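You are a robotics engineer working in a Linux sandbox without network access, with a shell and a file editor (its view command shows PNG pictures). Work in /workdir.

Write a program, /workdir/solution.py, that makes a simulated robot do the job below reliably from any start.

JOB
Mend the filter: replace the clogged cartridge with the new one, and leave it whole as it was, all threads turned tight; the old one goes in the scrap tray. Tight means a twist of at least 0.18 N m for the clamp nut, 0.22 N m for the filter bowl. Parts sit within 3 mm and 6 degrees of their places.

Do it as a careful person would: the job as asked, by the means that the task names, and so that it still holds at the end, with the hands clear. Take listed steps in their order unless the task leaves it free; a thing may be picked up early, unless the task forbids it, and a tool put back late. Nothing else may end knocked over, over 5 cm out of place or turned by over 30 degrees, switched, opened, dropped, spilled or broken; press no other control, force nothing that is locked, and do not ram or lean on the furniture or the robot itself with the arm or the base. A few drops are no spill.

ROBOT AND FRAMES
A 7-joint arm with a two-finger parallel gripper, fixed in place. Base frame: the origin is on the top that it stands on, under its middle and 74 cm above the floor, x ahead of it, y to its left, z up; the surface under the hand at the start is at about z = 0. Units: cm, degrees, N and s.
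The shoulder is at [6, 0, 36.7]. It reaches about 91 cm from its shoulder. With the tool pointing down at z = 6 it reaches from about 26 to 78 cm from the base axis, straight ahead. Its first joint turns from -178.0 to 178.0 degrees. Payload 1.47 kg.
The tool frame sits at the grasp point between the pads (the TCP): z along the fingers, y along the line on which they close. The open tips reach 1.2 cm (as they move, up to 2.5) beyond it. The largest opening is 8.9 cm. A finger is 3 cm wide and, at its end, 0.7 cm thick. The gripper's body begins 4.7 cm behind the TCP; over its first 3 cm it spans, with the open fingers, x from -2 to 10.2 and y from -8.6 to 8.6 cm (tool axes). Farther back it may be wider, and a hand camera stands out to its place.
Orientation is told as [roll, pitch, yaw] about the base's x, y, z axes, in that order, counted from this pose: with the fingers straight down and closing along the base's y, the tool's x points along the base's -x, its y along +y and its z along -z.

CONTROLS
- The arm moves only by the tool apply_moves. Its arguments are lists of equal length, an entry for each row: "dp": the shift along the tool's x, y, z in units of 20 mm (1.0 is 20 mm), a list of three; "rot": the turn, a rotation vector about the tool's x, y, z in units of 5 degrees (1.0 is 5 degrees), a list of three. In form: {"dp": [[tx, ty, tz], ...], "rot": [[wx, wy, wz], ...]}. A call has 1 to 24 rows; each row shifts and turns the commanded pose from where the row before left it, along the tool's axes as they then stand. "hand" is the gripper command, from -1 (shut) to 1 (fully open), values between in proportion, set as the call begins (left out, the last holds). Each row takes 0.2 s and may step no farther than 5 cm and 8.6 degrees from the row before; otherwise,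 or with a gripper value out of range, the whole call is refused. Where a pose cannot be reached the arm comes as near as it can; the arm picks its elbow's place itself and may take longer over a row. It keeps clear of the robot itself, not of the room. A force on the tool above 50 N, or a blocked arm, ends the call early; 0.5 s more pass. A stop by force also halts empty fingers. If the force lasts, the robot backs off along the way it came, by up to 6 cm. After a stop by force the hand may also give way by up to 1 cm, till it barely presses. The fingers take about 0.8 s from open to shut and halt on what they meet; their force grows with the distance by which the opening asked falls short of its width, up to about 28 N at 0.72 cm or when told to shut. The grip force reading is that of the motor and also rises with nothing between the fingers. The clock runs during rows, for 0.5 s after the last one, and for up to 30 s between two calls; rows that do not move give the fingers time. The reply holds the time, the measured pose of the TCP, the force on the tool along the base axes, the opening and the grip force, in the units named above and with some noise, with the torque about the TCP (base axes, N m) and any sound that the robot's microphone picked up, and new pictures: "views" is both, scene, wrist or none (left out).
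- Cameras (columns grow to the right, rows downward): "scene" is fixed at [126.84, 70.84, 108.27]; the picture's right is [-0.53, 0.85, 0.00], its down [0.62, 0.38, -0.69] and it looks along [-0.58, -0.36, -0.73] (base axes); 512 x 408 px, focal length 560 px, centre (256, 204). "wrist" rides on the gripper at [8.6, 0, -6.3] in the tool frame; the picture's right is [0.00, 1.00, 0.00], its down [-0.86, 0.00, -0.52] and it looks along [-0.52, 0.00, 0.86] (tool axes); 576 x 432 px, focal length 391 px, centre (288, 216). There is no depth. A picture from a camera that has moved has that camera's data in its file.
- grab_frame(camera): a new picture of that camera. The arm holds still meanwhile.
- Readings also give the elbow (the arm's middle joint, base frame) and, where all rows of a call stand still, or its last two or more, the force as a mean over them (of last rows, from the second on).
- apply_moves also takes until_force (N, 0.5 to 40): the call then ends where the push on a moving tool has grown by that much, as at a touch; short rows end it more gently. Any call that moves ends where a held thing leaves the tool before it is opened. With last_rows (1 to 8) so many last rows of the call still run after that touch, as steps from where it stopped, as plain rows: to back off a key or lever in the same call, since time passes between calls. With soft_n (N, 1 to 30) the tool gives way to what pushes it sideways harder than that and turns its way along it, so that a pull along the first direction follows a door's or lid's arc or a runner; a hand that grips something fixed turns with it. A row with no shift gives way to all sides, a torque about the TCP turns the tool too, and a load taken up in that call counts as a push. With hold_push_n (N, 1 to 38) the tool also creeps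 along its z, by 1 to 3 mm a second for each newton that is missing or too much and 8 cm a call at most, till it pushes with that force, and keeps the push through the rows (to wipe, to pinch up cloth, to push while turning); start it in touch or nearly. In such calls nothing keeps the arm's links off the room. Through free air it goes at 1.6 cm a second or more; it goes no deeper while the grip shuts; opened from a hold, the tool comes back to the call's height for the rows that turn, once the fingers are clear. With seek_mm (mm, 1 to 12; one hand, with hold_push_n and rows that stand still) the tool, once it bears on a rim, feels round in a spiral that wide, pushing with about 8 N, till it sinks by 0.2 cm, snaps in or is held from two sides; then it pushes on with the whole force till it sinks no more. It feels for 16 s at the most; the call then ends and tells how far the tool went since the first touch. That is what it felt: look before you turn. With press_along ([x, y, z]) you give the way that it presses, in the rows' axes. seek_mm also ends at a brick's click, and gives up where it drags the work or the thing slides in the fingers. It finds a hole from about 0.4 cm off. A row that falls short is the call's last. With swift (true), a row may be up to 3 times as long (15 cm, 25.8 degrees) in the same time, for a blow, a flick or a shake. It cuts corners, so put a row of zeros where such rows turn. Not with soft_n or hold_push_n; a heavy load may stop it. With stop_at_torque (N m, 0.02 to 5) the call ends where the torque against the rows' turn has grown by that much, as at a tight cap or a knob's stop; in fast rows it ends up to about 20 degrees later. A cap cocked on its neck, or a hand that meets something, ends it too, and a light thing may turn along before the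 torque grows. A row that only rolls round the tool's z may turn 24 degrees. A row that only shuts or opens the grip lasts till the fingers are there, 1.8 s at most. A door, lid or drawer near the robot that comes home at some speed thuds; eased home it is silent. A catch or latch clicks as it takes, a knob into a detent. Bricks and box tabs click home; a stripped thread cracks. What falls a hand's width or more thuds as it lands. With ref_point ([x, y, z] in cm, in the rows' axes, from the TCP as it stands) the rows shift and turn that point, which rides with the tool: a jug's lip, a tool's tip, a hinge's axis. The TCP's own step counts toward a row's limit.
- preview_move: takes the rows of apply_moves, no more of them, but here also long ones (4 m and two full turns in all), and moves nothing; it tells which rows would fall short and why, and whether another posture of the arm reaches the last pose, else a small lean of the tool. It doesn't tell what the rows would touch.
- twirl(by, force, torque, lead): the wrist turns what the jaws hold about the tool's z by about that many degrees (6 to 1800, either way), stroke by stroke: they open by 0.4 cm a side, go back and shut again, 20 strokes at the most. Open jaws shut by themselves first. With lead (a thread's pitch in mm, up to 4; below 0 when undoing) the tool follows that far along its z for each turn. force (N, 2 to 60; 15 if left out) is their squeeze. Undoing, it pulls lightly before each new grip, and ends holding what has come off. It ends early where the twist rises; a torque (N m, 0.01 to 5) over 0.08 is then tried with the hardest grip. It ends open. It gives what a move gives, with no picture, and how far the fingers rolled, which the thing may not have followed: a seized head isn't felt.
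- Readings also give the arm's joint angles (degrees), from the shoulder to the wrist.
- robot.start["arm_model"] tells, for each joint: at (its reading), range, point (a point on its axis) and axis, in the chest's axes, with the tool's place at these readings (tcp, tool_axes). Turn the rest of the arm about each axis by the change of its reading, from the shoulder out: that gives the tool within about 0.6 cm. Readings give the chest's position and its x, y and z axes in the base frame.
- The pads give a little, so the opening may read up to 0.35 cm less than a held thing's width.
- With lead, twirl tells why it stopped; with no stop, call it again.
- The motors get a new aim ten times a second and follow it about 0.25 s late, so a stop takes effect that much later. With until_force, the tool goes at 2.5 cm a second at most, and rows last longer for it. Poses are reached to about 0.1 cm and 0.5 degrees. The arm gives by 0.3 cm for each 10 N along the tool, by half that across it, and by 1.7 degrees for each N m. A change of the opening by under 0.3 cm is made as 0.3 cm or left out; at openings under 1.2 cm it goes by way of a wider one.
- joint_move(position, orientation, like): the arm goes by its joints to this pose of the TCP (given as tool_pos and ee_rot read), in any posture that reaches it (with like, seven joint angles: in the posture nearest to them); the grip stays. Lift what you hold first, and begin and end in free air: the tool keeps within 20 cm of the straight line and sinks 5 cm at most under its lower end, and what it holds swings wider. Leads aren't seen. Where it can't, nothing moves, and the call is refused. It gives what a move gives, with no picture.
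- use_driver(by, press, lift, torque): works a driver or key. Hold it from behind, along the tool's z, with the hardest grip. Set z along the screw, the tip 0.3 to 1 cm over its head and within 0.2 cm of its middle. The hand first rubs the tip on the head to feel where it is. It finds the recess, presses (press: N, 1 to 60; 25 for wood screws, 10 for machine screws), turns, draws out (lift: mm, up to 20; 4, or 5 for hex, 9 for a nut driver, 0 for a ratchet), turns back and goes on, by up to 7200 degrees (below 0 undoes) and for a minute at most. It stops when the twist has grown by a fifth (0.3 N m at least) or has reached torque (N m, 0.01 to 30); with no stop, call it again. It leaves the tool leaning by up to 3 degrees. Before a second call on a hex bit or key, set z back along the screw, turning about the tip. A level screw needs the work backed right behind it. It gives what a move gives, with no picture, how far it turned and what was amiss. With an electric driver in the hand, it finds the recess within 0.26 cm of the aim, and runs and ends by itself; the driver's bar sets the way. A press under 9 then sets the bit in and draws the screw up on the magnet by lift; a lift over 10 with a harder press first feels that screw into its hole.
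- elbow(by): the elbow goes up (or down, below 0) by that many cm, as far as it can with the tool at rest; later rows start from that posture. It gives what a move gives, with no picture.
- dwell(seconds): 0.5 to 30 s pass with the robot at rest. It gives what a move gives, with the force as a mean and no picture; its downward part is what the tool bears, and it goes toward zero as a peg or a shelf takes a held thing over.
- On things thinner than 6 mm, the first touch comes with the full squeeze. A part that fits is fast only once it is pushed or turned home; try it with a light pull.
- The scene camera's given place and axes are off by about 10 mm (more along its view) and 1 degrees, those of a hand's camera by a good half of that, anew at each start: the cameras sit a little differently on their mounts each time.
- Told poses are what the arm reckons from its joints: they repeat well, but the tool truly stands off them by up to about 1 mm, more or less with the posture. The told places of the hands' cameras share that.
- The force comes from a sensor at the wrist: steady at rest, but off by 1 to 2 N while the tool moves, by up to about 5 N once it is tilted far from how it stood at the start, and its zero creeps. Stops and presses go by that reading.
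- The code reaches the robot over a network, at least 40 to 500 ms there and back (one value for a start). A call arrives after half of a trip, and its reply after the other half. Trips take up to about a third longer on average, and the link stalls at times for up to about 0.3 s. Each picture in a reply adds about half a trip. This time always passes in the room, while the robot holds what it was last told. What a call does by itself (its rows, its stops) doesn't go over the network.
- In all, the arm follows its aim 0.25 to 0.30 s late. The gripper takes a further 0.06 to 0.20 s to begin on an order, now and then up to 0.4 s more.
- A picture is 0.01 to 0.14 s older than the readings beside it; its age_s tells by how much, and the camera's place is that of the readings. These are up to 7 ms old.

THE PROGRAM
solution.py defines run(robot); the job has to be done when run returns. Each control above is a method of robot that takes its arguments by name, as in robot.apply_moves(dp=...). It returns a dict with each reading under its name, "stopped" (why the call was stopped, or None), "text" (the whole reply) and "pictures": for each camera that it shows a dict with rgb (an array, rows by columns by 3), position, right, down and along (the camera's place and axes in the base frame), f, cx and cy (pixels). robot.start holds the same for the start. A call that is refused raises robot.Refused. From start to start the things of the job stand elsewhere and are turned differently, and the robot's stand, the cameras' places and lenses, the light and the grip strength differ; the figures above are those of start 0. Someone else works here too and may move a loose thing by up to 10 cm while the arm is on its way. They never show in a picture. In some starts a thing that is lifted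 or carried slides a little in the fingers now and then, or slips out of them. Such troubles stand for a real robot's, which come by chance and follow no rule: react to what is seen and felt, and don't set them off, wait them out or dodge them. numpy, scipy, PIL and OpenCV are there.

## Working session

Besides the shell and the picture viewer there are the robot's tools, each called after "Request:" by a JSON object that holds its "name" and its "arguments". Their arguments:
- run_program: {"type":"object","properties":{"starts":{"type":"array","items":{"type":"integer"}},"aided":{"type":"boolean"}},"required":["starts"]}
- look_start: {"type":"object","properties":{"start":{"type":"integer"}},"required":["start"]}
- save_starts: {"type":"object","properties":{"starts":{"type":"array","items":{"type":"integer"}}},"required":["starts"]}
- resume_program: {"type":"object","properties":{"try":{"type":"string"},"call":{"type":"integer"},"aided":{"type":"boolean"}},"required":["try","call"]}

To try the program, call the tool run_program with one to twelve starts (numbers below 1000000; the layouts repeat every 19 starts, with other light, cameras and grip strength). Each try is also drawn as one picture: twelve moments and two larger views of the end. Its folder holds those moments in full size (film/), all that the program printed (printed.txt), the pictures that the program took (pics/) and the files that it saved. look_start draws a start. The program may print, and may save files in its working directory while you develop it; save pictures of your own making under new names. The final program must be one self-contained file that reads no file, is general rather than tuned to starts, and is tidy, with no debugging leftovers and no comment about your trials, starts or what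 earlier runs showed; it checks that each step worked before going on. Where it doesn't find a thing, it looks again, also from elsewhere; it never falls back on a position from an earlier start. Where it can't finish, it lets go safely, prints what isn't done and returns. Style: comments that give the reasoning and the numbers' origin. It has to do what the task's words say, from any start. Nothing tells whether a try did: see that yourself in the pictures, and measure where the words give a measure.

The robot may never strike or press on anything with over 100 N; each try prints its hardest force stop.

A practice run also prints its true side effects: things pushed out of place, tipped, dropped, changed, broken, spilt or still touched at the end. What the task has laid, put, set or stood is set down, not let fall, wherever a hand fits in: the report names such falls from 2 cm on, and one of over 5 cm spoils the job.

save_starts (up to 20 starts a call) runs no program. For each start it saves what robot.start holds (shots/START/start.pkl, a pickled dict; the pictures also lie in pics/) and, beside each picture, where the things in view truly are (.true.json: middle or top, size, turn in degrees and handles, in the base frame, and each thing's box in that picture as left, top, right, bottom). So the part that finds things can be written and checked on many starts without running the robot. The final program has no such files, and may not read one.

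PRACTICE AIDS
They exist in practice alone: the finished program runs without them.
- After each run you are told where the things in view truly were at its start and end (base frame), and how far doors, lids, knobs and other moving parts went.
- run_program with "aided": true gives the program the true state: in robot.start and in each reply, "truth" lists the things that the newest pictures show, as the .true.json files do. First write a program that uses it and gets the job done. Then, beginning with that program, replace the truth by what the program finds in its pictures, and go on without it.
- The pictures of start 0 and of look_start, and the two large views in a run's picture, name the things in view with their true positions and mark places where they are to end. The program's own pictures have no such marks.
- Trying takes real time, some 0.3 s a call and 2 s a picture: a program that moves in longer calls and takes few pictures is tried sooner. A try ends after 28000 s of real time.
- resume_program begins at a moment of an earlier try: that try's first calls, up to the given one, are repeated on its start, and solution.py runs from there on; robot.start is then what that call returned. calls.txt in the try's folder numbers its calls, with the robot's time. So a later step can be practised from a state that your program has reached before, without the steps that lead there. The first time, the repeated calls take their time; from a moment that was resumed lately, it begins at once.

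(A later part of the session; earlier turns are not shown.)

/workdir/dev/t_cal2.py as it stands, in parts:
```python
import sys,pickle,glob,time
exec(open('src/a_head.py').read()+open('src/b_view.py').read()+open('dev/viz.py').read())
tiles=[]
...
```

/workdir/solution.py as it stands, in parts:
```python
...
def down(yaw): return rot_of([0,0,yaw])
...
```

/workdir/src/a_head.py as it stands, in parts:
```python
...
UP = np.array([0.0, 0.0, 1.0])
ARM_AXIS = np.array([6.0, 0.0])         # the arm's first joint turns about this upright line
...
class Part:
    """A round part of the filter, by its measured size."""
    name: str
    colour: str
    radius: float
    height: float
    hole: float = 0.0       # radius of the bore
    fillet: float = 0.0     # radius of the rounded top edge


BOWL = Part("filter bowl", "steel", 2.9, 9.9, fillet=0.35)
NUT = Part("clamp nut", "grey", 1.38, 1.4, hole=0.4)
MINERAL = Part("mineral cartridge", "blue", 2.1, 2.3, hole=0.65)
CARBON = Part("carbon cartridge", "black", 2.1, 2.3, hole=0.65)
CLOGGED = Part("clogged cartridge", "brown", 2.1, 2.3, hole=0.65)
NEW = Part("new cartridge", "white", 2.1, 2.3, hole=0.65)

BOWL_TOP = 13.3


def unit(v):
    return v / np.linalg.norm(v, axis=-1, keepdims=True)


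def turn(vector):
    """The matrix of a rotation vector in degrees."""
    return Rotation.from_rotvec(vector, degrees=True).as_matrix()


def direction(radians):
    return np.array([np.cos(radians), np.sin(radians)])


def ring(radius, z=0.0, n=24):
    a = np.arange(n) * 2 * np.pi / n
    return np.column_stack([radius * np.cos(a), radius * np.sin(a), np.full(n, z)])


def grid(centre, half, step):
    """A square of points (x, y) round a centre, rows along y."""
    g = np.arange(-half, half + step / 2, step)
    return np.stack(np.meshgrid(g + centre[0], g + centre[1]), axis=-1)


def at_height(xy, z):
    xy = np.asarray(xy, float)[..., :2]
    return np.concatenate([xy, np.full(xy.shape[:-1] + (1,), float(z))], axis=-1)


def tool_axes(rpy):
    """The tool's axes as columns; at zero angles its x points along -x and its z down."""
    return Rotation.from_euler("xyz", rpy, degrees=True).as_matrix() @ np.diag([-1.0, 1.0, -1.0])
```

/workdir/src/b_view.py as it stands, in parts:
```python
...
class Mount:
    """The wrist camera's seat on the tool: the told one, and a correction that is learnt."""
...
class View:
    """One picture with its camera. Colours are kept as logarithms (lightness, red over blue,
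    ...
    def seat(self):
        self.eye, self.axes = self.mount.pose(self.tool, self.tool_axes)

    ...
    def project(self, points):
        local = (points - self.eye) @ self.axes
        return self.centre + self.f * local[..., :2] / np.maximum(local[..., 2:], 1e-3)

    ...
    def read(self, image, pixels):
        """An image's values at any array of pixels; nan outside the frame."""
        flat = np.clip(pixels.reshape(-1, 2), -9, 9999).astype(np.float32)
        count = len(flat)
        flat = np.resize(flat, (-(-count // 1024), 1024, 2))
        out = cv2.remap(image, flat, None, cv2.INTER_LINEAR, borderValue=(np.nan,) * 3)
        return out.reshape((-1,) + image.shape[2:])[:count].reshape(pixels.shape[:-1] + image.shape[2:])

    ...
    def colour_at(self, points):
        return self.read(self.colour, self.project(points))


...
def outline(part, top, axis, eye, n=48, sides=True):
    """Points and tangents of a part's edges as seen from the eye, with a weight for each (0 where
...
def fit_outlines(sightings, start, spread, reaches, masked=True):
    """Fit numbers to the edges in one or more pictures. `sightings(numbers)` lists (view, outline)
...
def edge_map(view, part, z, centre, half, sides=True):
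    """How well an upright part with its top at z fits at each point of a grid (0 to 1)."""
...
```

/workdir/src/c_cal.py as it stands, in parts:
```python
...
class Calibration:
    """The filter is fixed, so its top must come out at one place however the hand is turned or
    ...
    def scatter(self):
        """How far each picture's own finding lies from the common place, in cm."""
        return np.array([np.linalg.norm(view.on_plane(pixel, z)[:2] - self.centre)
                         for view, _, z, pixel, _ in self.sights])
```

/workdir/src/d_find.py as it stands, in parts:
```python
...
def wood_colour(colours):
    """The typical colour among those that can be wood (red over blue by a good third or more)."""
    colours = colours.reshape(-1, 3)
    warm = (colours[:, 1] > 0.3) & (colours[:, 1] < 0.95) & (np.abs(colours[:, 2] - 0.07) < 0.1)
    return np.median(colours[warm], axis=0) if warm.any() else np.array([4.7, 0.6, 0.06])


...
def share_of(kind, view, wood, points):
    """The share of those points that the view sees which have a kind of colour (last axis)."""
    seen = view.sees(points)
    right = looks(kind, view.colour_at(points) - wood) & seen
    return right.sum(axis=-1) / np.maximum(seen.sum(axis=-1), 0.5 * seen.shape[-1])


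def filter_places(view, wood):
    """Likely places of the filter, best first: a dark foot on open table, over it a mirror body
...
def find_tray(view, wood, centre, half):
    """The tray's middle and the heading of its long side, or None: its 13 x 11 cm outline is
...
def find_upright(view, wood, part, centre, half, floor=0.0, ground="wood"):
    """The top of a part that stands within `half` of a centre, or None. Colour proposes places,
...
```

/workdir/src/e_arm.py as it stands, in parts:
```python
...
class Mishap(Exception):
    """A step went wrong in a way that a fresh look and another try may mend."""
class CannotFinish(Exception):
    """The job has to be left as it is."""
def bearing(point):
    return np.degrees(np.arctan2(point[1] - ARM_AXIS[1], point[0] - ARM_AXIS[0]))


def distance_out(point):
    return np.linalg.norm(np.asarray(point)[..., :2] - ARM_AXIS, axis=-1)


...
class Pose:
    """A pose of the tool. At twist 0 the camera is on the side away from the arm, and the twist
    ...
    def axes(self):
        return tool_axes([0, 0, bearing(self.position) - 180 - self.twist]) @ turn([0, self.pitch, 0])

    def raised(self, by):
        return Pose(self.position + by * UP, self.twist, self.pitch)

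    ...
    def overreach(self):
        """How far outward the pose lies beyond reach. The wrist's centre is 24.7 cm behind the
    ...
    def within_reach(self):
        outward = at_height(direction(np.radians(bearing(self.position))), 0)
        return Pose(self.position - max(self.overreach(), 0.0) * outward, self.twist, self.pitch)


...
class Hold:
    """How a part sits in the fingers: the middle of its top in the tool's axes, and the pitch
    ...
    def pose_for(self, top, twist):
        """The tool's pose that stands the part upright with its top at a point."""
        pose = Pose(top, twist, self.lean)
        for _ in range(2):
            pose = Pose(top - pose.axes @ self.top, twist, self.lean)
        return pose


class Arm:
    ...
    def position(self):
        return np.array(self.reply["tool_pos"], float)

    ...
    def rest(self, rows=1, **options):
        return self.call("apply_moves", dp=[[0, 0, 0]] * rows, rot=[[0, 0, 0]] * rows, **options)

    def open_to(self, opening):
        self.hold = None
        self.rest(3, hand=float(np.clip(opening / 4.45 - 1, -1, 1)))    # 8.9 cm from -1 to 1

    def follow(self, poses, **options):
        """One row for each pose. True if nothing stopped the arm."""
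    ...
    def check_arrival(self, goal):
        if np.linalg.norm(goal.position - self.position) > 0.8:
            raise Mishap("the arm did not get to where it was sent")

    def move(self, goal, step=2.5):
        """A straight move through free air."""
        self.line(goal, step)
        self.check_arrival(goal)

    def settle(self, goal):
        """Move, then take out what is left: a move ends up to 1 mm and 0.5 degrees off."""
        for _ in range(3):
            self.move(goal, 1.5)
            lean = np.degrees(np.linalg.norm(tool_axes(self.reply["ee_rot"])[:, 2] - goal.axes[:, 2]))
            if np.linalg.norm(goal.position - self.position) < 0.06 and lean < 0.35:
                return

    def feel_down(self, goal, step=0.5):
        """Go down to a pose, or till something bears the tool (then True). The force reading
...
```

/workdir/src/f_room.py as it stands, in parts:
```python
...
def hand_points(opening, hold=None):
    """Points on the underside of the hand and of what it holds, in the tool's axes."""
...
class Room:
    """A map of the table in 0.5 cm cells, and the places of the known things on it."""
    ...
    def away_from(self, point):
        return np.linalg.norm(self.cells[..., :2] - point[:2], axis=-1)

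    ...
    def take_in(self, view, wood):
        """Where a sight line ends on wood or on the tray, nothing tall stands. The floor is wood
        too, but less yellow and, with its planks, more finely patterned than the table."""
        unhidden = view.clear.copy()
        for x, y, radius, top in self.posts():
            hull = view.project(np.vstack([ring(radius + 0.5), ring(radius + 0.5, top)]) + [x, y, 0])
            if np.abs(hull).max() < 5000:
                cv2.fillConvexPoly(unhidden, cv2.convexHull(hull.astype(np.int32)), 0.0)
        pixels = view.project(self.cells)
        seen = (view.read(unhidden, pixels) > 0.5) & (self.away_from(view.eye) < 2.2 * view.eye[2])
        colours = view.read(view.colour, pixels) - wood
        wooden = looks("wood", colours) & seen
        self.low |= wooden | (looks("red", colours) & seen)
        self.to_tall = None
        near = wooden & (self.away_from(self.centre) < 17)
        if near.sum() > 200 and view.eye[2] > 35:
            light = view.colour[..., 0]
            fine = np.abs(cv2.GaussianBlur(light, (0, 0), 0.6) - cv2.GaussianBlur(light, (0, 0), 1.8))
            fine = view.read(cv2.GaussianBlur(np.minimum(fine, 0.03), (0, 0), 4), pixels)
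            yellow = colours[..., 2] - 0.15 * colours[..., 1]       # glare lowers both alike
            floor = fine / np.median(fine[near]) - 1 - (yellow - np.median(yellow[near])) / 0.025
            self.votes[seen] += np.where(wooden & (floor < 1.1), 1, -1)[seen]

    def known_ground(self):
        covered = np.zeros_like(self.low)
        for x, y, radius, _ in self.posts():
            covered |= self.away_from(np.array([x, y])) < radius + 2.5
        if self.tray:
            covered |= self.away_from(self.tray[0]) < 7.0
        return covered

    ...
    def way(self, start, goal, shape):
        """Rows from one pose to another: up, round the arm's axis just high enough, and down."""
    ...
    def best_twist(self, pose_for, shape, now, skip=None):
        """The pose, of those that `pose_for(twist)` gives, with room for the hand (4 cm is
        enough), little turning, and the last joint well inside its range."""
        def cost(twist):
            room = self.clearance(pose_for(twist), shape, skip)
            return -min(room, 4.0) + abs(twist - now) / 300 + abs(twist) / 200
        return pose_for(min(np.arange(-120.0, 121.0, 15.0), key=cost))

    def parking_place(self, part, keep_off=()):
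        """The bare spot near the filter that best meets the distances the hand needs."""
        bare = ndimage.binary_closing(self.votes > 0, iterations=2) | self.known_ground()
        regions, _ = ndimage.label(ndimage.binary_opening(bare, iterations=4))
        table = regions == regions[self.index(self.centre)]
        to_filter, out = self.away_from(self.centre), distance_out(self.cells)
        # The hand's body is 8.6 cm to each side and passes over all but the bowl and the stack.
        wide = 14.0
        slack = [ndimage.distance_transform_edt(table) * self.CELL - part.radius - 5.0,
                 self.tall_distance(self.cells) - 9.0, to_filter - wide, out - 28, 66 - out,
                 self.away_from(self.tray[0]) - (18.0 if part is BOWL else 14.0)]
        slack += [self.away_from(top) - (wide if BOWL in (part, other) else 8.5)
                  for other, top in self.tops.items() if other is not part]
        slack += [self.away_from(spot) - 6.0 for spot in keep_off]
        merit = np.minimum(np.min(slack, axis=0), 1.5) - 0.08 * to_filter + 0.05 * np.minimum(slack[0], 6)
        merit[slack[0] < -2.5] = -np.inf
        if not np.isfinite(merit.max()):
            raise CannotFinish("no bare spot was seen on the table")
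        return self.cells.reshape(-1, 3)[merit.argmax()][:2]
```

View /tmp/m.png

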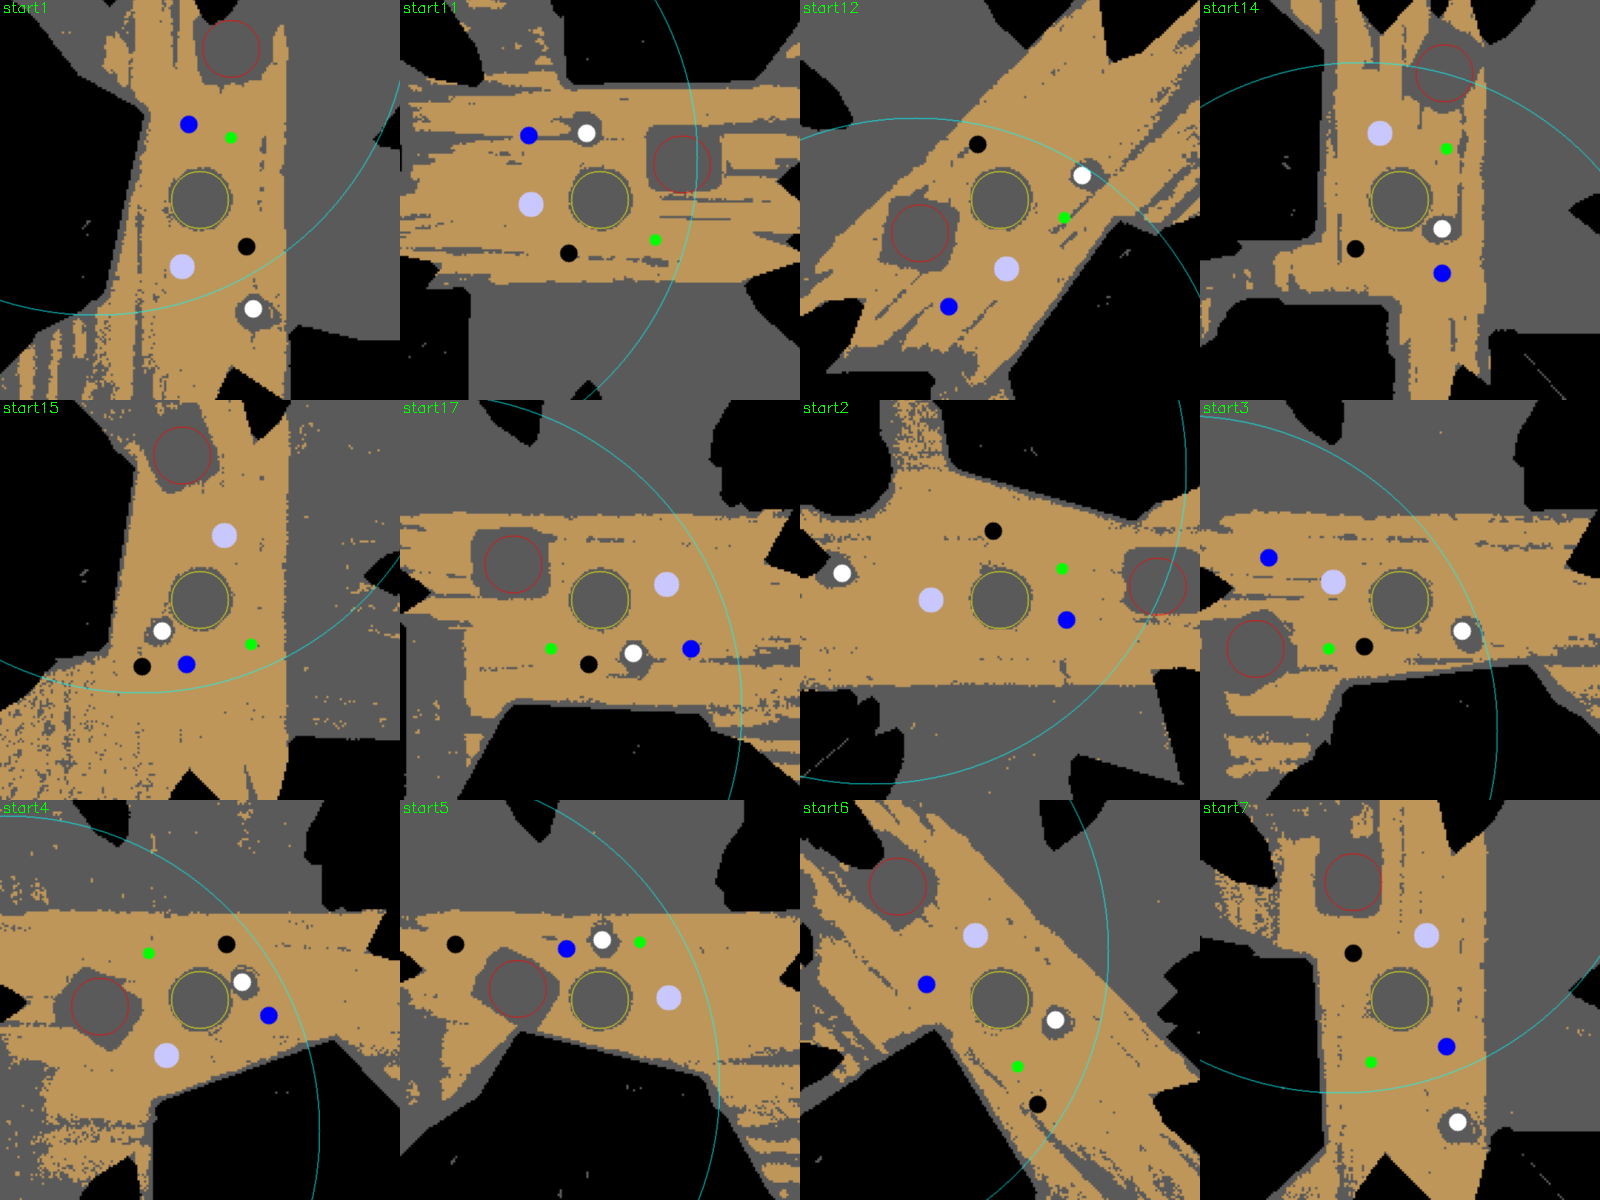

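```bash
cd /workdir && python - <<'E'
s=open('src/f_room.py').read()
s=s.replace("self.votes[seen] += np.where(wooden & (floor < 1.1), 1, -1)[seen]","self.votes[seen] += np.where(wooden, np.clip(1.2 - floor, -1, 1), -1)[seen]")
s=s.replace("bare = ndimage.binary_closing(self.votes > 0, iterations=2) | self.known_ground()","bare = (ndimage.gaussian_filter(self.votes, 2.0) > 0.1) | self.known_ground()")
s=s.replace("covered |= self.away_from(self.tray[0]) < 7.0","covered |= self.away_from(self.tray[0]) < 9.0")
open('src/f_room.py','w').write(s)
s=open('src/a_head.py').read()
s=s.replace('''    fillet: float = 0.0     # radius of the rounded top edge
''','''    fillet: float = 0.0     # radius of the rounded top edge
    grip: float = 0.45      # height of the TCP over the top; the fingers reach 2.3 cm below it
    lead: float = 0.0       # pitch of its thread in mm
    turns: float = 0.0      # turns from the thread's start to tight
    torque: float = 0.0     # twist asked for when tightening, N m
''')
s=s.replace('''BOWL = Part("filter bowl", "steel", 2.9, 9.9, fillet=0.35)
NUT = Part("clamp nut", "grey", 1.38, 1.4, hole=0.4)
''','''BOWL = Part("filter bowl", "steel", 2.9, 9.9, fillet=0.4, grip=-2.3, lead=2.0, turns=3.0, torque=0.4)
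NUT = Part("clamp nut", "grey", 1.38, 1.4, hole=0.4, grip=1.2, lead=1.25, turns=6.4, torque=0.32)
''')
s=s.replace('''BOWL_TOP = 13.3
''','''# Heights on the filter: the tops of the seated bowl and nut, the rod's end and the stack's seat.
BOWL_TOP, NUT_TOP, ROD_TOP, SEAT = 13.3, 12.7, 12.45, 4.4
LOWEST_OVER_ROD = 8.1       # the palm meets the rod's end with the TCP at 7.8
TRAY_FLOOR = 0.4
''')
open('src/a_head.py','w').write(s)
E
cat >> src/d_find.py <<'E'

def find_on_rod(view, part, centre, z):
    """The top of a part on the filter's axis at about height z, or None."""
    tops, fit = edge_map(view, part, z, centre, 0.8, sides=False)
    top, (share,) = fit_outlines(lambda v: [(view, outline(part, v, UP, view.eye, sides=False))],
                                 tops.reshape(-1, 3)[fit.argmax()], (0.5, 0.5, 0.5), (4, 2.5, 2))
    return top if share > 0.45 and np.linalg.norm(top[:2] - centre) < 0.5 else None


def find_in_hand(view, hold):
    """How the held part sits now, and how well that fits the picture. The pads keep it from
    moving along or tipping across their line; it can slide on them and turn about them."""
    part = hold.part
    lever = 1.4 - hold.top[2]       # from the top down to the middle of the pads

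    def hold_of(v):
        axis = turn([0, -v[2], 0]) @ -UP
        return Hold(part, np.array([v[0], v[3], 1.4 + v[1]]) + lever * axis, v[2])

    def shape(v):
        held = hold_of(v)
        return outline(part, view.tool + view.tool_axes @ held.top, view.tool_axes @ held.axis, view.eye)

    def fit(start, reaches):
        return fit_outlines(lambda v: [(view, shape(v))], start, (0.3, 0.5, 4.0, 0.1), reaches, masked=False)

    pinch = hold.top - lever * hold.axis
    start = np.array([pinch[0], pinch[2] - 1.4, hold.lean, 0.0])
    best, (share,) = fit(start, (7, 4, 2.5))
    if share < 0.6:
        for slide in (0.4, 0.8, 1.3, 1.9):
            for lean in (0, -8, 8):
                numbers, (other,) = fit(start + [0, slide, lean, 0], (8, 4, 2.5))
                if other > share + 0.05:
                    best, share = numbers, other
    return hold_of(best), share

E
cat > src/g_job.py <<'E'

# ---------------------------------------------------------------------------------------------
# The job
# ---------------------------------------------------------------------------------------------

def grip_pose(part, top, twist, pitch=0.0):
    """The pose that puts the pads' middle (1.4 cm past the TCP) on an upright part's axis. A
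    pitched hand stays higher, as the fingertips' corners then dip towards the table."""
    pinch = top + (part.grip - 1.4 + 1.2 * abs(np.sin(np.radians(pitch)))) * UP
    return Pose(pinch - 1.4 * Pose(pinch, twist, pitch).axes[:, 2], twist, pitch)


def open_width(part):
    """An opening that leaves 1.4 cm on each side of a part."""
    return 2 * part.radius + 2.9


class Job:
    def __init__(self, robot):
        self.robot, self.arm = robot, Arm(robot)
        self.mount = Mount(robot.start)
        self.calibration = self.room = self.wood = None
        self.fitted = {}        # what is on the filter, with the height of its top

    # ---- looking and getting about ----

    def look(self):
        self.arm.rest(views="wrist")
        view = View(self.arm.reply, "wrist", self.mount)
        if self.arm.hold:
            held = self.arm.hold
            edge = outline(held.part, view.tool + view.tool_axes @ held.top,
                           view.tool_axes @ held.axis, view.eye)[0]
            hull = cv2.convexHull(view.project(edge).astype(np.int32))
            cv2.fillConvexPoly(view.clear, hull, 0.0)
            cv2.polylines(view.clear, [hull], True, 0.0, 12)
        return view

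    def shape(self):
        return hand_points(self.arm.opening, self.arm.hold)

    def go(self, goal):
        goal = goal.within_reach()
        self.arm.follow(self.room.way(self.arm.pose, goal, self.shape()))
        self.arm.check_arrival(goal)

    def over_filter(self, z, twist):
        return Pose(at_height(self.room.centre, z), twist)

    def twist_at_filter(self):
        """A twist for working on the filter, with room for the hand at its lowest."""
        return self.room.best_twist(lambda t: self.over_filter(18.0, t), self.shape(), self.arm.pose.twist).twist

    # ---- getting to know the place ----

    def find_filter(self):
        """Go over the filter, as the scene camera or else the wrist camera shows it. At 36 cm
        the fingers clear the leaflet even where a joint move dips."""
        self.arm.open_to(8.9)
        self.arm.move(self.arm.pose.at(max(38.0, self.arm.position[2])))
        for twist in (None, 0.0, 110.0, -110.0):
            if twist is not None:
                self.arm.move(Pose(self.arm.position, twist))
            self.arm.rest(views="both")
            scene = View(self.arm.reply, "scene")
            for view in (scene, View(self.arm.reply, "wrist", self.mount)):
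                wood = wood_colour(view.colour_at(at_height(grid(ARM_AXIS, 70, 2), 0)))
                for place in filter_places(view, wood)[:2]:
                    self.calibration = Calibration(self.mount, place)
                    try:
                        # Elbow up and over the line to the hand: the posture with most room.
                        self.arm.call("joint_move", position=[*place, 38.0],
                                      orientation=[0, 0, bearing(place) % 360 - 180],
                                      like=[bearing(place), 0, 0, 105, 0, 75, 0])
                    except self.robot.Refused:
                        continue
                    # The scene camera's pose is off by enough to shift a place by 5 cm.
                    if self.calibration.add(self.look(), BOWL, BOWL_TOP, 8.0):
                        return scene, place if view is scene else None
        raise CannotFinish("the filter was not found")

    def survey(self):
        """Look round from over the filter: that calibrates the camera and maps the table."""
        scene, scene_place = self.find_filter()
        views = [self.calibration.sights[0][0]]
        for twist in (65.0, 130.0, -65.0, -130.0):
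            self.arm.move(Pose(at_height(self.calibration.centre, 37.0), twist))
            views.append(self.look())
            self.calibration.add(views[-1], BOWL, BOWL_TOP, 3.0)
        # Near views, some off to the side, tell a shift of the camera from a turn of it.
        for twist, aside in ((-110.0, (0, 0)), (-10.0, (-3, 3)), (-10.0, (2.5, -3.5)), (75.0, (0, 0))):
            pose = Pose(at_height(self.calibration.centre, 20.0), twist)
            self.arm.move(Pose(pose.position + pose.axes @ [*aside, 0], twist))
            self.calibration.add(self.look(), BOWL, BOWL_TOP, 2.0)
        if np.sum(self.calibration.scatter() < 0.25) < 6:
            raise CannotFinish("the pictures of the filter do not agree on its place")
        centre = self.calibration.centre
        self.fitted = {BOWL: BOWL_TOP, NUT: NUT_TOP}
        self.room = Room(centre)
        self.wood = wood_colour(np.array([v.colour_at(at_height(grid(centre, 14, 1), 0)) for v in views]))
        self.scene_shift = np.zeros(2) if scene_place is None else centre - scene_place
        for view in views:
            self.room.take_in(view, self.wood)
        self.room.tray = self.search(TRAY, views)
        self.room.tops[NEW] = self.search(NEW, views)

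    def spot(self, thing, view, wood, centre, half):
        if thing is TRAY:
            return find_tray(view, wood, centre, half + 9)
        top = find_upright(view, wood, thing, centre, half)
        return top if top is not None and np.linalg.norm(top[:2] - self.room.centre) > 5 else None

    def search(self, thing, views=()):
        """Find the tray or a loose part anywhere: in the views given, in the scene camera, and
        then in new views from over the filter and from farther along the table."""
        centre = self.room.centre
        for view in views:
            found = self.spot(thing, view, self.wood, centre, 45)
            if found is not None:
                return found
        for aside in (0.0, 25.0, -25.0):
            out = direction(np.radians(bearing(centre) + aside)) * distance_out(centre)
            for twist in (0.0, 120.0, -120.0):
                self.go(Pose(at_height(ARM_AXIS + out, 37.0), twist))
                view = self.look()
                self.room.take_in(view, self.wood)
                found = self.spot(thing, view, self.wood, view.tool, 40)
                if found is not None:
                    return found
        raise CannotFinish(f"the {thing.name} was not found")

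    # ---- taking a part from the table ----

    def plan_grip(self, part, top):
        """An upright grip with room for the hand; for a far part, the least pitch that reaches."""
        shape = hand_points(open_width(part))
        if grip_pose(part, top, 0.0).overreach() <= 0:
            return self.room.best_twist(lambda t: grip_pose(part, top, t), shape, self.arm.pose.twist, part)
        poses = [grip_pose(part, top, 0.0, pitch) for pitch in np.arange(5.0, 46.0, 5.0)]
        pose = next((p for p in poses if p.overreach() <= 0), poses[-1])
        if pose.overreach() > 0.8:
            raise CannotFinish(f"the {part.name} is out of reach")
        return pose

    def pick(self, part):
        """Grip a part on the table and lift it. It is looked at from above, from just over it
        and between the fingers, since it may be moved at any time."""
        self.arm.open_to(open_width(part))
        for _ in range(10):
            grip = self.plan_grip(part, self.room.tops[part])
            self.go(grip.at(self.room.tops[part][2] + 15))
            view = self.look()
            top = self.spot(part, view, self.wood, self.room.tops[part], 14)
            self.room.tops[part] = self.search(part) if top is None else top
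            self.room.take_in(view, self.wood)
            if top is not None and self.close_in(part):
                return
        raise CannotFinish(f"the {part.name} could not be picked up")

    def close_in(self, part):
        top = self.room.tops[part]
        grip = self.plan_grip(part, top)
        # Two looks in a row have to agree, with the fingertips 2.5 cm over the part.
        for count in range(6):
            over = grip.at(top[2] + 5.0)
            if np.linalg.norm(over.position[:2] - self.arm.position[:2]) < 1 and abs(over.twist - self.arm.pose.twist) < 5:
                self.arm.move(over)
            else:
                self.go(over)
            before, top = top, self.spot(part, self.look(), self.wood, top, 7)
            if top is None:
                return False
            self.room.tops[part] = top
            moved = np.linalg.norm(top - before)
            grip = self.plan_grip(part, top) if moved > 1 else grip_pose(part, top, grip.twist, grip.pitch)
            if count and moved < 0.15:
                break
        else:
            return False
        self.arm.move(grip.at(top[2] + 3.2))
        if not self.arm.feel_down(grip, 1.0):
            self.arm.settle(grip)
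            view = self.look()
            hold, share = find_in_hand(view, self.hold_of(part, top))
            if share > 0.4 and np.linalg.norm(hold.top - self.hold_of(part, top).top) < 0.6 or part is BOWL:
                if self.shut_on(part, top):
                    del self.room.tops[part]
                    self.arm.move(self.arm.pose.raised(3.0), 1.0)
                    return True
                self.arm.open_to(open_width(part))
        self.arm.move(self.arm.pose.at(top[2] + 5.0))
        return False

    def hold_of(self, part, top):
        """The hold on an upright part at `top`, with the tool as it stands."""
        pose = self.arm.pose
        offset = pose.axes.T @ (top - pose.position)
        return Hold(part, offset * [1, 0, 1], pose.pitch)

    def shut_on(self, part, top):
        """Shut the fingers; True if they stop at the part's width (the pads give 0.35 cm)."""
        self.arm.rest(3, hand=-1.0)
        if not -0.4 < self.arm.opening - 2 * part.radius < 0.25:
            return False
        self.arm.hold = self.hold_of(part, top)
        return True

    def check_hold(self):
        """Look at the held part and follow it if it has slid. Gives the view."""
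        view = self.look()
        hold, share = find_in_hand(view, self.arm.hold)
        if share > 0.5 and hold.part is not BOWL:
            self.arm.hold = hold
        return view

    # ---- setting a part down ----

    def set_down(self, top, twist):
        """Lower the held part till the ground bears it, let go and rise clear of it."""
        part = self.arm.hold.part
        goal = self.arm.hold.pose_for(top, twist)
        self.arm.move(goal.at(min(goal.position[2] + 2.5, self.arm.position[2])), 1.5)
        if not (self.arm.feel_down(goal.raised(0.5)) or self.arm.feel_down(goal.raised(-0.8), 0.12)):
            raise Mishap(f"nothing bore the {part.name} where it was to stand")
        self.arm.open_to(2 * part.radius + 1.6)
        self.arm.move(self.arm.pose.at(top[2] + 5.0), 1.5)

    def park(self):
        part = self.arm.hold.part
        top = at_height(self.room.parking_place(part), part.height)
        if abs(self.arm.hold.lean) > 4:
            pose = self.arm.hold.pose_for(top, 0.0)
        else:
            pose = self.room.best_twist(lambda t: self.arm.hold.pose_for(top, t),
                                        hand_points(open_width(part)), self.arm.pose.twist)
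        self.go(pose.raised(4.0))
        self.check_hold()
        self.set_down(top, pose.twist)
        self.room.tops[part] = top
        seen = self.spot(part, self.look(), self.wood, top, 5)
        self.room.tops[part] = top if seen is None else seen

    def scrap(self):
        """Lay the held cartridge in the tray, looking at the tray again on the way down."""
        part = self.arm.hold.part
        for height in (13.0, 5.0, 5.0, 5.0, 5.0, 5.0):
            middle = self.room.tray[0]
            # Up to 2 cm off the middle still leaves the fingers room: towards the easier reach.
            out = unit(middle - ARM_AXIS) * np.clip(np.clip(distance_out(middle), 23, 69) - distance_out(middle), -2, 2)
            top = at_height(middle + out, TRAY_FLOOR + part.height)
            pose = self.room.best_twist(lambda t: self.arm.hold.pose_for(top, t),
                                        hand_points(2 * part.radius + 1.6), self.arm.pose.twist)
            self.go(pose.raised(height))
            view = self.check_hold()
            tray = self.spot(TRAY, view, self.wood, middle, 12)
            self.room.take_in(view, self.wood)
            self.room.tray = tray or self.search(TRAY)
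            if tray and height < 6 and np.linalg.norm(tray[0] - middle) < 1.0:
                break
        else:
            raise Mishap("the tray kept moving")
        self.set_down(top, pose.twist)
        self.arm.open_to(8.9)
        self.arm.move(self.arm.pose.raised(6.0))
        if find_upright(self.look(), self.wood, part, top, 3, TRAY_FLOOR, "red") is None:
            print("not seen in tray")

    # ---- taking the filter apart ----

    def look_at_filter(self):
        self.go(self.over_filter(18.0, self.twist_at_filter()))
        return self.look()

    def top_cartridge(self, z):
        """Which cartridge lies uppermost, by the colour of its face at height z."""
        view = self.look_at_filter()
        face = at_height(self.room.centre, z) + ring(1.6)
        shares = {p: share_of(p.colour, view, self.wood, face) for p in (MINERAL, CARBON, CLOGGED)}
        part = max(shares, key=shares.get)
        if shares[part] < 0.4 or find_on_rod(view, part, self.room.centre, z) is None:
            raise CannotFinish("the stack is not as the leaflet shows it")
        return part

    def reach_round(self, part, z):
        """Bring the open fingers down round a part on the filter whose top is at z."""
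        self.arm.open_to(open_width(part))
        twist = self.arm.pose.twist
        grip = self.over_filter(max(z + part.grip, LOWEST_OVER_ROD), twist)
        self.arm.settle(grip.at(17.0))
        if self.arm.feel_down(grip, 1.0):
            self.arm.move(grip.at(18.0))
            raise Mishap(f"something is in the way of the {part.name}")
        self.arm.settle(grip)

    def take_off(self, part):
        """Take a part off the filter, unscrewing it if it has a thread, and lift it clear."""
        z = self.fitted[part]
        view = self.look_at_filter()
        if part is NUT:
            self.calibration.add(view, NUT, z, 1.0)
        self.reach_round(part, z)
        if part is NUT:
            self.calibration.add(self.look(), NUT, z, 0.7)
        if part.lead:
            offset = self.hold_of(part, at_height(self.room.centre, z)).top * [0, 0, 1]
            for _ in range(5):
                if "come off" in self.arm.call("twirl", by=-1800, force=30, lead=-part.lead):
                    break
            else:
                raise CannotFinish(f"the {part.name} does not come off")
            self.arm.hold = Hold(part, offset, 0.0)
            self.arm.rest(hand=-1.0)
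        elif not self.shut_on(part, at_height(self.room.centre, z)):
            raise Mishap(f"the {part.name} was not gripped")
        self.check_hold()
        clear = self.arm.hold.pose_for(at_height(self.room.centre, NUT_TOP + 3.0 + part.height), self.arm.pose.twist)
        self.arm.move(self.arm.pose.at(clear.position[2]), 1.0)
        del self.fitted[part]
        self.check_hold()

    # ---- putting it together ----

    def line_up(self, foot):
        """Hold the part upright on the filter's axis with its foot at a height."""
        part = self.arm.hold.part
        twist = 0.0 if part.lead else self.twist_at_filter()
        top = at_height(self.room.centre, foot + part.height)
        self.go(self.arm.hold.pose_for(top + 1.5 * UP, twist))
        self.check_hold()
        self.arm.settle(self.arm.hold.pose_for(top, twist))

    def slide_on(self, z):
        """Slide the held cartridge down the rod till its top is at z."""
        part = self.arm.hold.part
        self.line_up(ROD_TOP + 1.0)
        goal = self.arm.hold.pose_for(at_height(self.room.centre, z), self.arm.pose.twist)
        lowest = max(goal.position[2] - 0.5, LOWEST_OVER_ROD - 0.1)
        for _ in range(3):
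            if not self.arm.feel_down(self.arm.pose.at(max(goal.position[2] + 0.5, lowest))):
                self.arm.feel_down(self.arm.pose.at(lowest), 0.12)
            if self.arm.position[2] - goal.position[2] < 1.2:
                break
            # It bears on the rod's end or shoulder: feel round for the bore.
            self.arm.rest(3, hold_push_n=6, seek_mm=4)
        else:
            raise Mishap(f"the {part.name} does not go on the rod")
        self.arm.open_to(open_width(part))
        self.arm.move(self.arm.pose.at(18.0), 1.5)
        self.fitted[part] = z
        top = find_on_rod(self.look(), part, self.room.centre, z)
        if top is None or abs(top[2] - z) > 0.6:
            print("cartridge not seen", part.name, top)

    def screw_on(self, z):
        """Set the held nut or bowl on its thread and turn it tight, with its top at z."""
        part = self.arm.hold.part
        start = z + part.turns * part.lead / 10
        self.line_up((NUT_TOP if part is BOWL else ROD_TOP) + 1.0)
        goal = self.arm.hold.pose_for(at_height(self.room.centre, start), self.arm.pose.twist)
        if not self.arm.feel_down(goal.raised(0.7)):
            self.arm.feel_down(goal.raised(-0.6), 0.12)
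        if self.arm.position[2] - goal.position[2] > 0.25:
            self.arm.rest(3, hold_push_n=6, seek_mm=3)
        if abs(self.arm.position[2] - goal.position[2]) > 0.6:
            raise Mishap(f"the {part.name} does not sit on its thread")
        self.arm.rest(3, hold_push_n=5)
        self.arm.hold = None
        self.fitted[part] = z
        tight = 0
        for _ in range(8):
            why = self.arm.call("twirl", by=1800, force=35, torque=part.torque, lead=part.lead)
            tight = tight + 1 if "rose" in why else 0
            if tight == 3:
                break
        else:
            raise CannotFinish(f"the {part.name} did not come tight")
        self.arm.open_to(open_width(part))
        self.arm.move(self.arm.pose.at(18.0), 1.5)
        top = find_on_rod(self.look(), part, self.room.centre, z)
        if top is None or abs(top[2] - z) > 0.3:
            print("thread part not seated", part.name, top)

    def mend(self):
        self.survey()
        if grip_pose(NEW, self.room.tops[NEW], 0.0).overreach() > 0:
            self.pick(NEW)
            self.park()
        for part in (BOWL, NUT):
            self.take_off(part)
            self.park()
        sound = []
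        for level in (3, 2, 1):
            z = SEAT + level * NEW.height
            part = self.top_cartridge(z)
            self.fitted[part] = z
            self.take_off(part)
            if part is CLOGGED:
                break
            self.park()
            sound.insert(0, (part, z))
        else:
            raise CannotFinish("no clogged cartridge was found")
        self.scrap()
        for part, height in [(NEW, z)] + sound:
            self.pick(part)
            self.slide_on(height)
        for part, height in ((NUT, NUT_TOP), (BOWL, BOWL_TOP)):
            self.pick(part)
            self.screw_on(height)
        self.arm.move(self.arm.pose.at(30.0))


def run(robot):
    job = Job(robot)
    try:
        job.mend()
    except (Mishap, CannotFinish) as trouble:
        print("Not done:", trouble)
E
sed -i 's/^NEW = Part(.*/&\nTRAY = Part("scrap tray", "red", 8.5, 2.2)/' src/a_head.py
cat > dev/wrap.py <<'E'


# ======================= development logging (not part of the final file) =======================
import pickle as _pk, functools as _ft, traceback as _tb
_LOG = []; _TXT = []; _N = [0]; _D = [0]
def _f(v):
    if isinstance(v, (np.ndarray, list, tuple)):
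        if len(v) > 8 and not isinstance(v, tuple): return '[..%d]' % len(v)
        return '[' + ' '.join(_f(a) for a in v) + ']'
    if isinstance(v, (float, np.floating)): return '%.2f' % v
    if isinstance(v, Part): return v.name.split()[0 if 'cart' in v.name else -1]
    if isinstance(v, Pose): return 'P(%s %.0f %.0f)' % (_f(v.position), v.twist, v.pitch)
    if isinstance(v, Hold): return 'H(%s %s %.1f)' % (_f(v.part), _f(v.top), v.lean)
    if isinstance(v, View): return 'V'
    if isinstance(v, (Job, Room, Calibration, Arm)): return ''
    return str(v)
def _say(s): _TXT.append('  ' * _D[0] + s)
class _Proxy:
    def __init__(s, r): s._r = r; s.start = r.start; s.Refused = r.Refused; s._keep(r.start, 'start', {})
    def _keep(s, o, name, kw):
        d = {k: v for k, v in o.items() if k != 'pictures'}
        d['pictures'] = {c: {k: v for k, v in p.items() if k != 'rgb'} for c, p in (o.get('pictures') or {}).items()}
        d['n'] = _N[0]; d['name'] = name; d['kw'] = kw; d['hold'] = _JOB and _JOB[0].arm.hold and (_JOB[0].arm.hold.part.name, _JOB[0].arm.hold.top, _JOB[0].arm.hold.lean)
        d['fix'] = _JOB and _JOB[0].mount.fix.copy(); _LOG.append(d)
    def __getattr__(s, name):
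        def call(**kw):
            _N[0] += 1
            o = getattr(s._r, name)(**kw); s._keep(o, name, kw)
            if 'tool_pos' in o:
                k = {a: b for a, b in kw.items() if a not in ('dp', 'rot', 'like')}
                extra = [l for l in o['text'].split('\n') if l.startswith(('heard', 'fingers rolled', 'the tool went'))]
                _say('#%d %s%s %s t%.0f p%s r%s J7 %.0f w%.2f g%.0f F%s %s %s' % (_N[0], '' if name == 'apply_moves' else name, len(kw.get('dp', [])) or '', ' '.join('%s=%s' % (a, _f(b)) for a, b in k.items()), o['time'], _f(o['tool_pos']), _f(o['ee_rot'][:2]), o['joint angles'][6], o['gripper_width'], o['grasp_force'], _f(o['contact_force']), 'STOP ' + o['stopped'][:70] if o['stopped'] else '', ' '.join(extra)))
                if o.get('pictures') and 'truth' in o:
                    R = tool_axes(o['ee_rot']); h = _JOB[0].arm.hold
                    for t in o['truth']:
                        if 'centre' in t and t['name'] not in ('leaflet',) and (np.linalg.norm(np.array(t['centre'][:2]) - o['tool_pos'][:2]) < 3 or t.get('tilt', 0) > 3):
                            _say('   T %s c%s tilt %s z%s inhand %s' % (t['name'].split()[0], _f(t['centre']), t.get('tilt'), _f(t['foot_top_z']), _f(R.T @ (np.array(t['centre']) + UP * t['size'][2] / 2 - o['tool_pos']))))
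            return o
        return call
def _trace(fn, name, deep=True):
    @_ft.wraps(fn)
    def g(*a, **k):
        if deep: _say('>%s %s' % (name, ' '.join(_f(x) for x in a))); _D[0] += 1
        try: r = fn(*a, **k)
        except Exception as e:
            _say('!! %s %r' % (name, e)); raise
        finally:
            if deep: _D[0] -= 1
        if not deep: _say('=%s(%s) %s' % (name, ' '.join(_f(x) for x in a if isinstance(x, (Part, Hold))), _f(r)))
        return r
    return g
_JOB = []
for _n in list(vars(Job)):
    if callable(getattr(Job, _n)) and _n not in ('__init__', 'look', 'shape', 'go', 'over_filter', 'twist_at_filter', 'spot', 'hold_of', 'plan_grip', 'mend', 'check_hold', 'look_at_filter') and not _n.startswith('__'):
        setattr(Job, _n, _trace(getattr(Job, _n), _n))
for _n in [n for n in globals() if n.startswith('find_') and n != 'find_edges']: globals()[_n] = _trace(globals()[_n], _n, False)
_add = Calibration.add
def _add2(s, *a):
    r = _add(s, *a); _say('=cal %s fix%s c%s sc%.2f' % (r, _f(s.mount.fix), _f(s.centre), s.scatter().max(initial=0))); return r
Calibration.add = _add2
_init = Job.__init__
def _init2(s, r): _init(s, r); _JOB.append(s)
Job.__init__ = _init2
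_run = run
def run(robot):
    try: _run(_Proxy(robot))
    except Exception: _say(_tb.format_exc()); print(_tb.format_exc()[-400:])
    finally:
        open('trace.txt', 'w').write('\n'.join(_TXT) + '\n'); _pk.dump(_LOG, open('log.pkl', 'wb'))
E
cat > dev/build.sh <<'E'
#!/bin/bash
cd /workdir; cat src/*.py > solution.py; [ "$1" = final ] || cat dev/wrap.py >> solution.py; python -c "exec(open('solution.py').read())" && wc -l solution.py
E
chmod +x dev/build.sh; dev/build.sh
```

```text
1305 solution.py
```

Request:
{"name": "run_program", "arguments": {"starts": [0,4,7], "aided": true}}

```text
start 0: the program crashed; ended at 725 s after 271 calls; force stops 0; side effects: none; picture: runs/018_start0/film.png
truly, at the start (base frame, cm): new cartridge middle [73.0, 33.3, 1.2], turned 83.0 degrees; filter bowl middle [55.0, 29.5, 8.4], turned 180.0 degrees; scrap top [21.7, 28.1, 0.4], turned -176.0 degrees; scrap tray middle [21.7, 28.1, 1.1], turned -176.0 degrees
truly, at the end (base frame, cm): new cartridge middle [55.1, 29.5, 5.6], turned 16.0 degrees; carbon cartridge middle [55.0, 29.5, 7.9], turned -112.0 degrees; mineral cartridge middle [54.9, 29.4, 10.2], turned 169.0 degrees; clamp nut middle [32.6, 2.3, 0.7], turned -113.0 degrees; filter bowl middle [66.9, 19.4, 5.0], turned 15.0 degrees; clogged cartridge middle [21.9, 28.3, 1.6], turned 149.0 degrees; scrap top [21.7, 28.1, 0.4], turned -176.0 degrees; leaflet middle [63.1, -1.5, 13.3], turned 162.0 degrees; scrap tray middle [21.7, 28.1, 1.1], turned -176.0 degrees
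Not done: the clamp nut did not come tight
Traceback (most recent call last):
  File "solution.py", line 1305, in run
    open('trace.txt', 'w').write('\n'.join(_TXT) + '\n'); _pk.dump(_LOG, open('log.pkl', 'wb'))
                                                          ~~~~~~~~^^^^^^^^^^^^^^^^^^^^^^^^^^^^^
_pickle.PicklingError: Can't pickle <class '<run_path>.Job'>: import of module '<run_path>' failed

start 4: the program crashed; ended at 711 s after 126 calls; force stops 0; side effects: none; picture: runs/018_start4/film.png
truly, at the start (base frame, cm): new cartridge middle [59.3, 33.5, 1.2], turned 149.0 degrees; filter bowl middle [50.0, 29.5, 8.4], turned 180.0 degrees; scrap top [27.7, 27.8, 0.4], turned 146.0 degrees; scrap tray middle [27.7, 27.8, 1.1], turned 146.0 degrees
truly, at the end (base frame, cm): new cartridge middle [59.3, 33.5, 1.2], turned 149.0 degrees; carbon cartridge middle [56.0, 42.1, 1.2], turned -130.0 degrees; mineral cartridge middle [65.0, 26.0, 1.2], turned -100.0 degrees; clamp nut middle [38.1, 39.7, 0.7], turned -173.0 degrees; filter bowl middle [42.6, 17.2, 5.0], turned 156.0 degrees; clogged cartridge middle [50.1, 29.4, 5.6], turned 180.0 degrees; scrap top [27.7, 27.8, 0.4], turned 146.0 degrees; scrap tray middle [27.7, 27.8, 1.1], turned 146.0 degrees; leaflet middle [62.9, 4.4, 13.3], turned -160.0 degrees
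Not done: the stack is not as the leaflet shows it
Traceback (most recent call last):
  File "solution.py", line 1305, in run
    open('trace.txt', 'w').write('\n'.join(_TXT) + '\n'); _pk.dump(_LOG, open('log.pkl', 'wb'))
                                                          ~~~~~~~~^^^^^^^^^^^^^^^^^^^^^^^^^^^^^
_pickle.PicklingError: Can't pickle <class '<run_path>.Job'>: import of module '<run_path>' failed

start 7: the program crashed; ended at 1127 s after 320 calls; force stops 0; side effects: none; picture: runs/018_start7/film.png
truly, at the start (base frame, cm): new cartridge middle [32.3, -77.7, 1.2], turned -98.0 degrees; filter bowl middle [19.5, -50.0, 8.4], turned 90.0 degrees; scrap top [8.9, -23.6, 0.4], turned 86.0 degrees; leaflet middle [-8.5, -62.6, 13.3], turned 93.0 degrees; scrap tray middle [8.9, -23.6, 1.1], turned 86.0 degrees
truly, at the end (base frame, cm): filter bowl middle [19.5, -50.0, 8.4], turned -124.0 degrees; clogged cartridge middle [9.0, -23.5, 1.6], turned 82.0 degrees; scrap top [8.9, -23.6, 0.4], turned 86.0 degrees; leaflet middle [-8.5, -62.6, 13.3], turned 93.0 degrees; scrap tray middle [8.9, -23.6, 1.1], turned 86.0 degrees
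Traceback (most recent call last):
  File "solution.py", line 1305, in run
    open('trace.txt', 'w').write('\n'.join(_TXT) + '\n'); _pk.dump(_LOG, open('log.pkl', 'wb'))
                                                          ~~~~~~~~^^^^^^^^^^^^^^^^^^^^^^^^^^^^^
_pickle.PicklingError: Can't pickle <class '<run_path>.Job'>: import of module '<run_path>' failed
```

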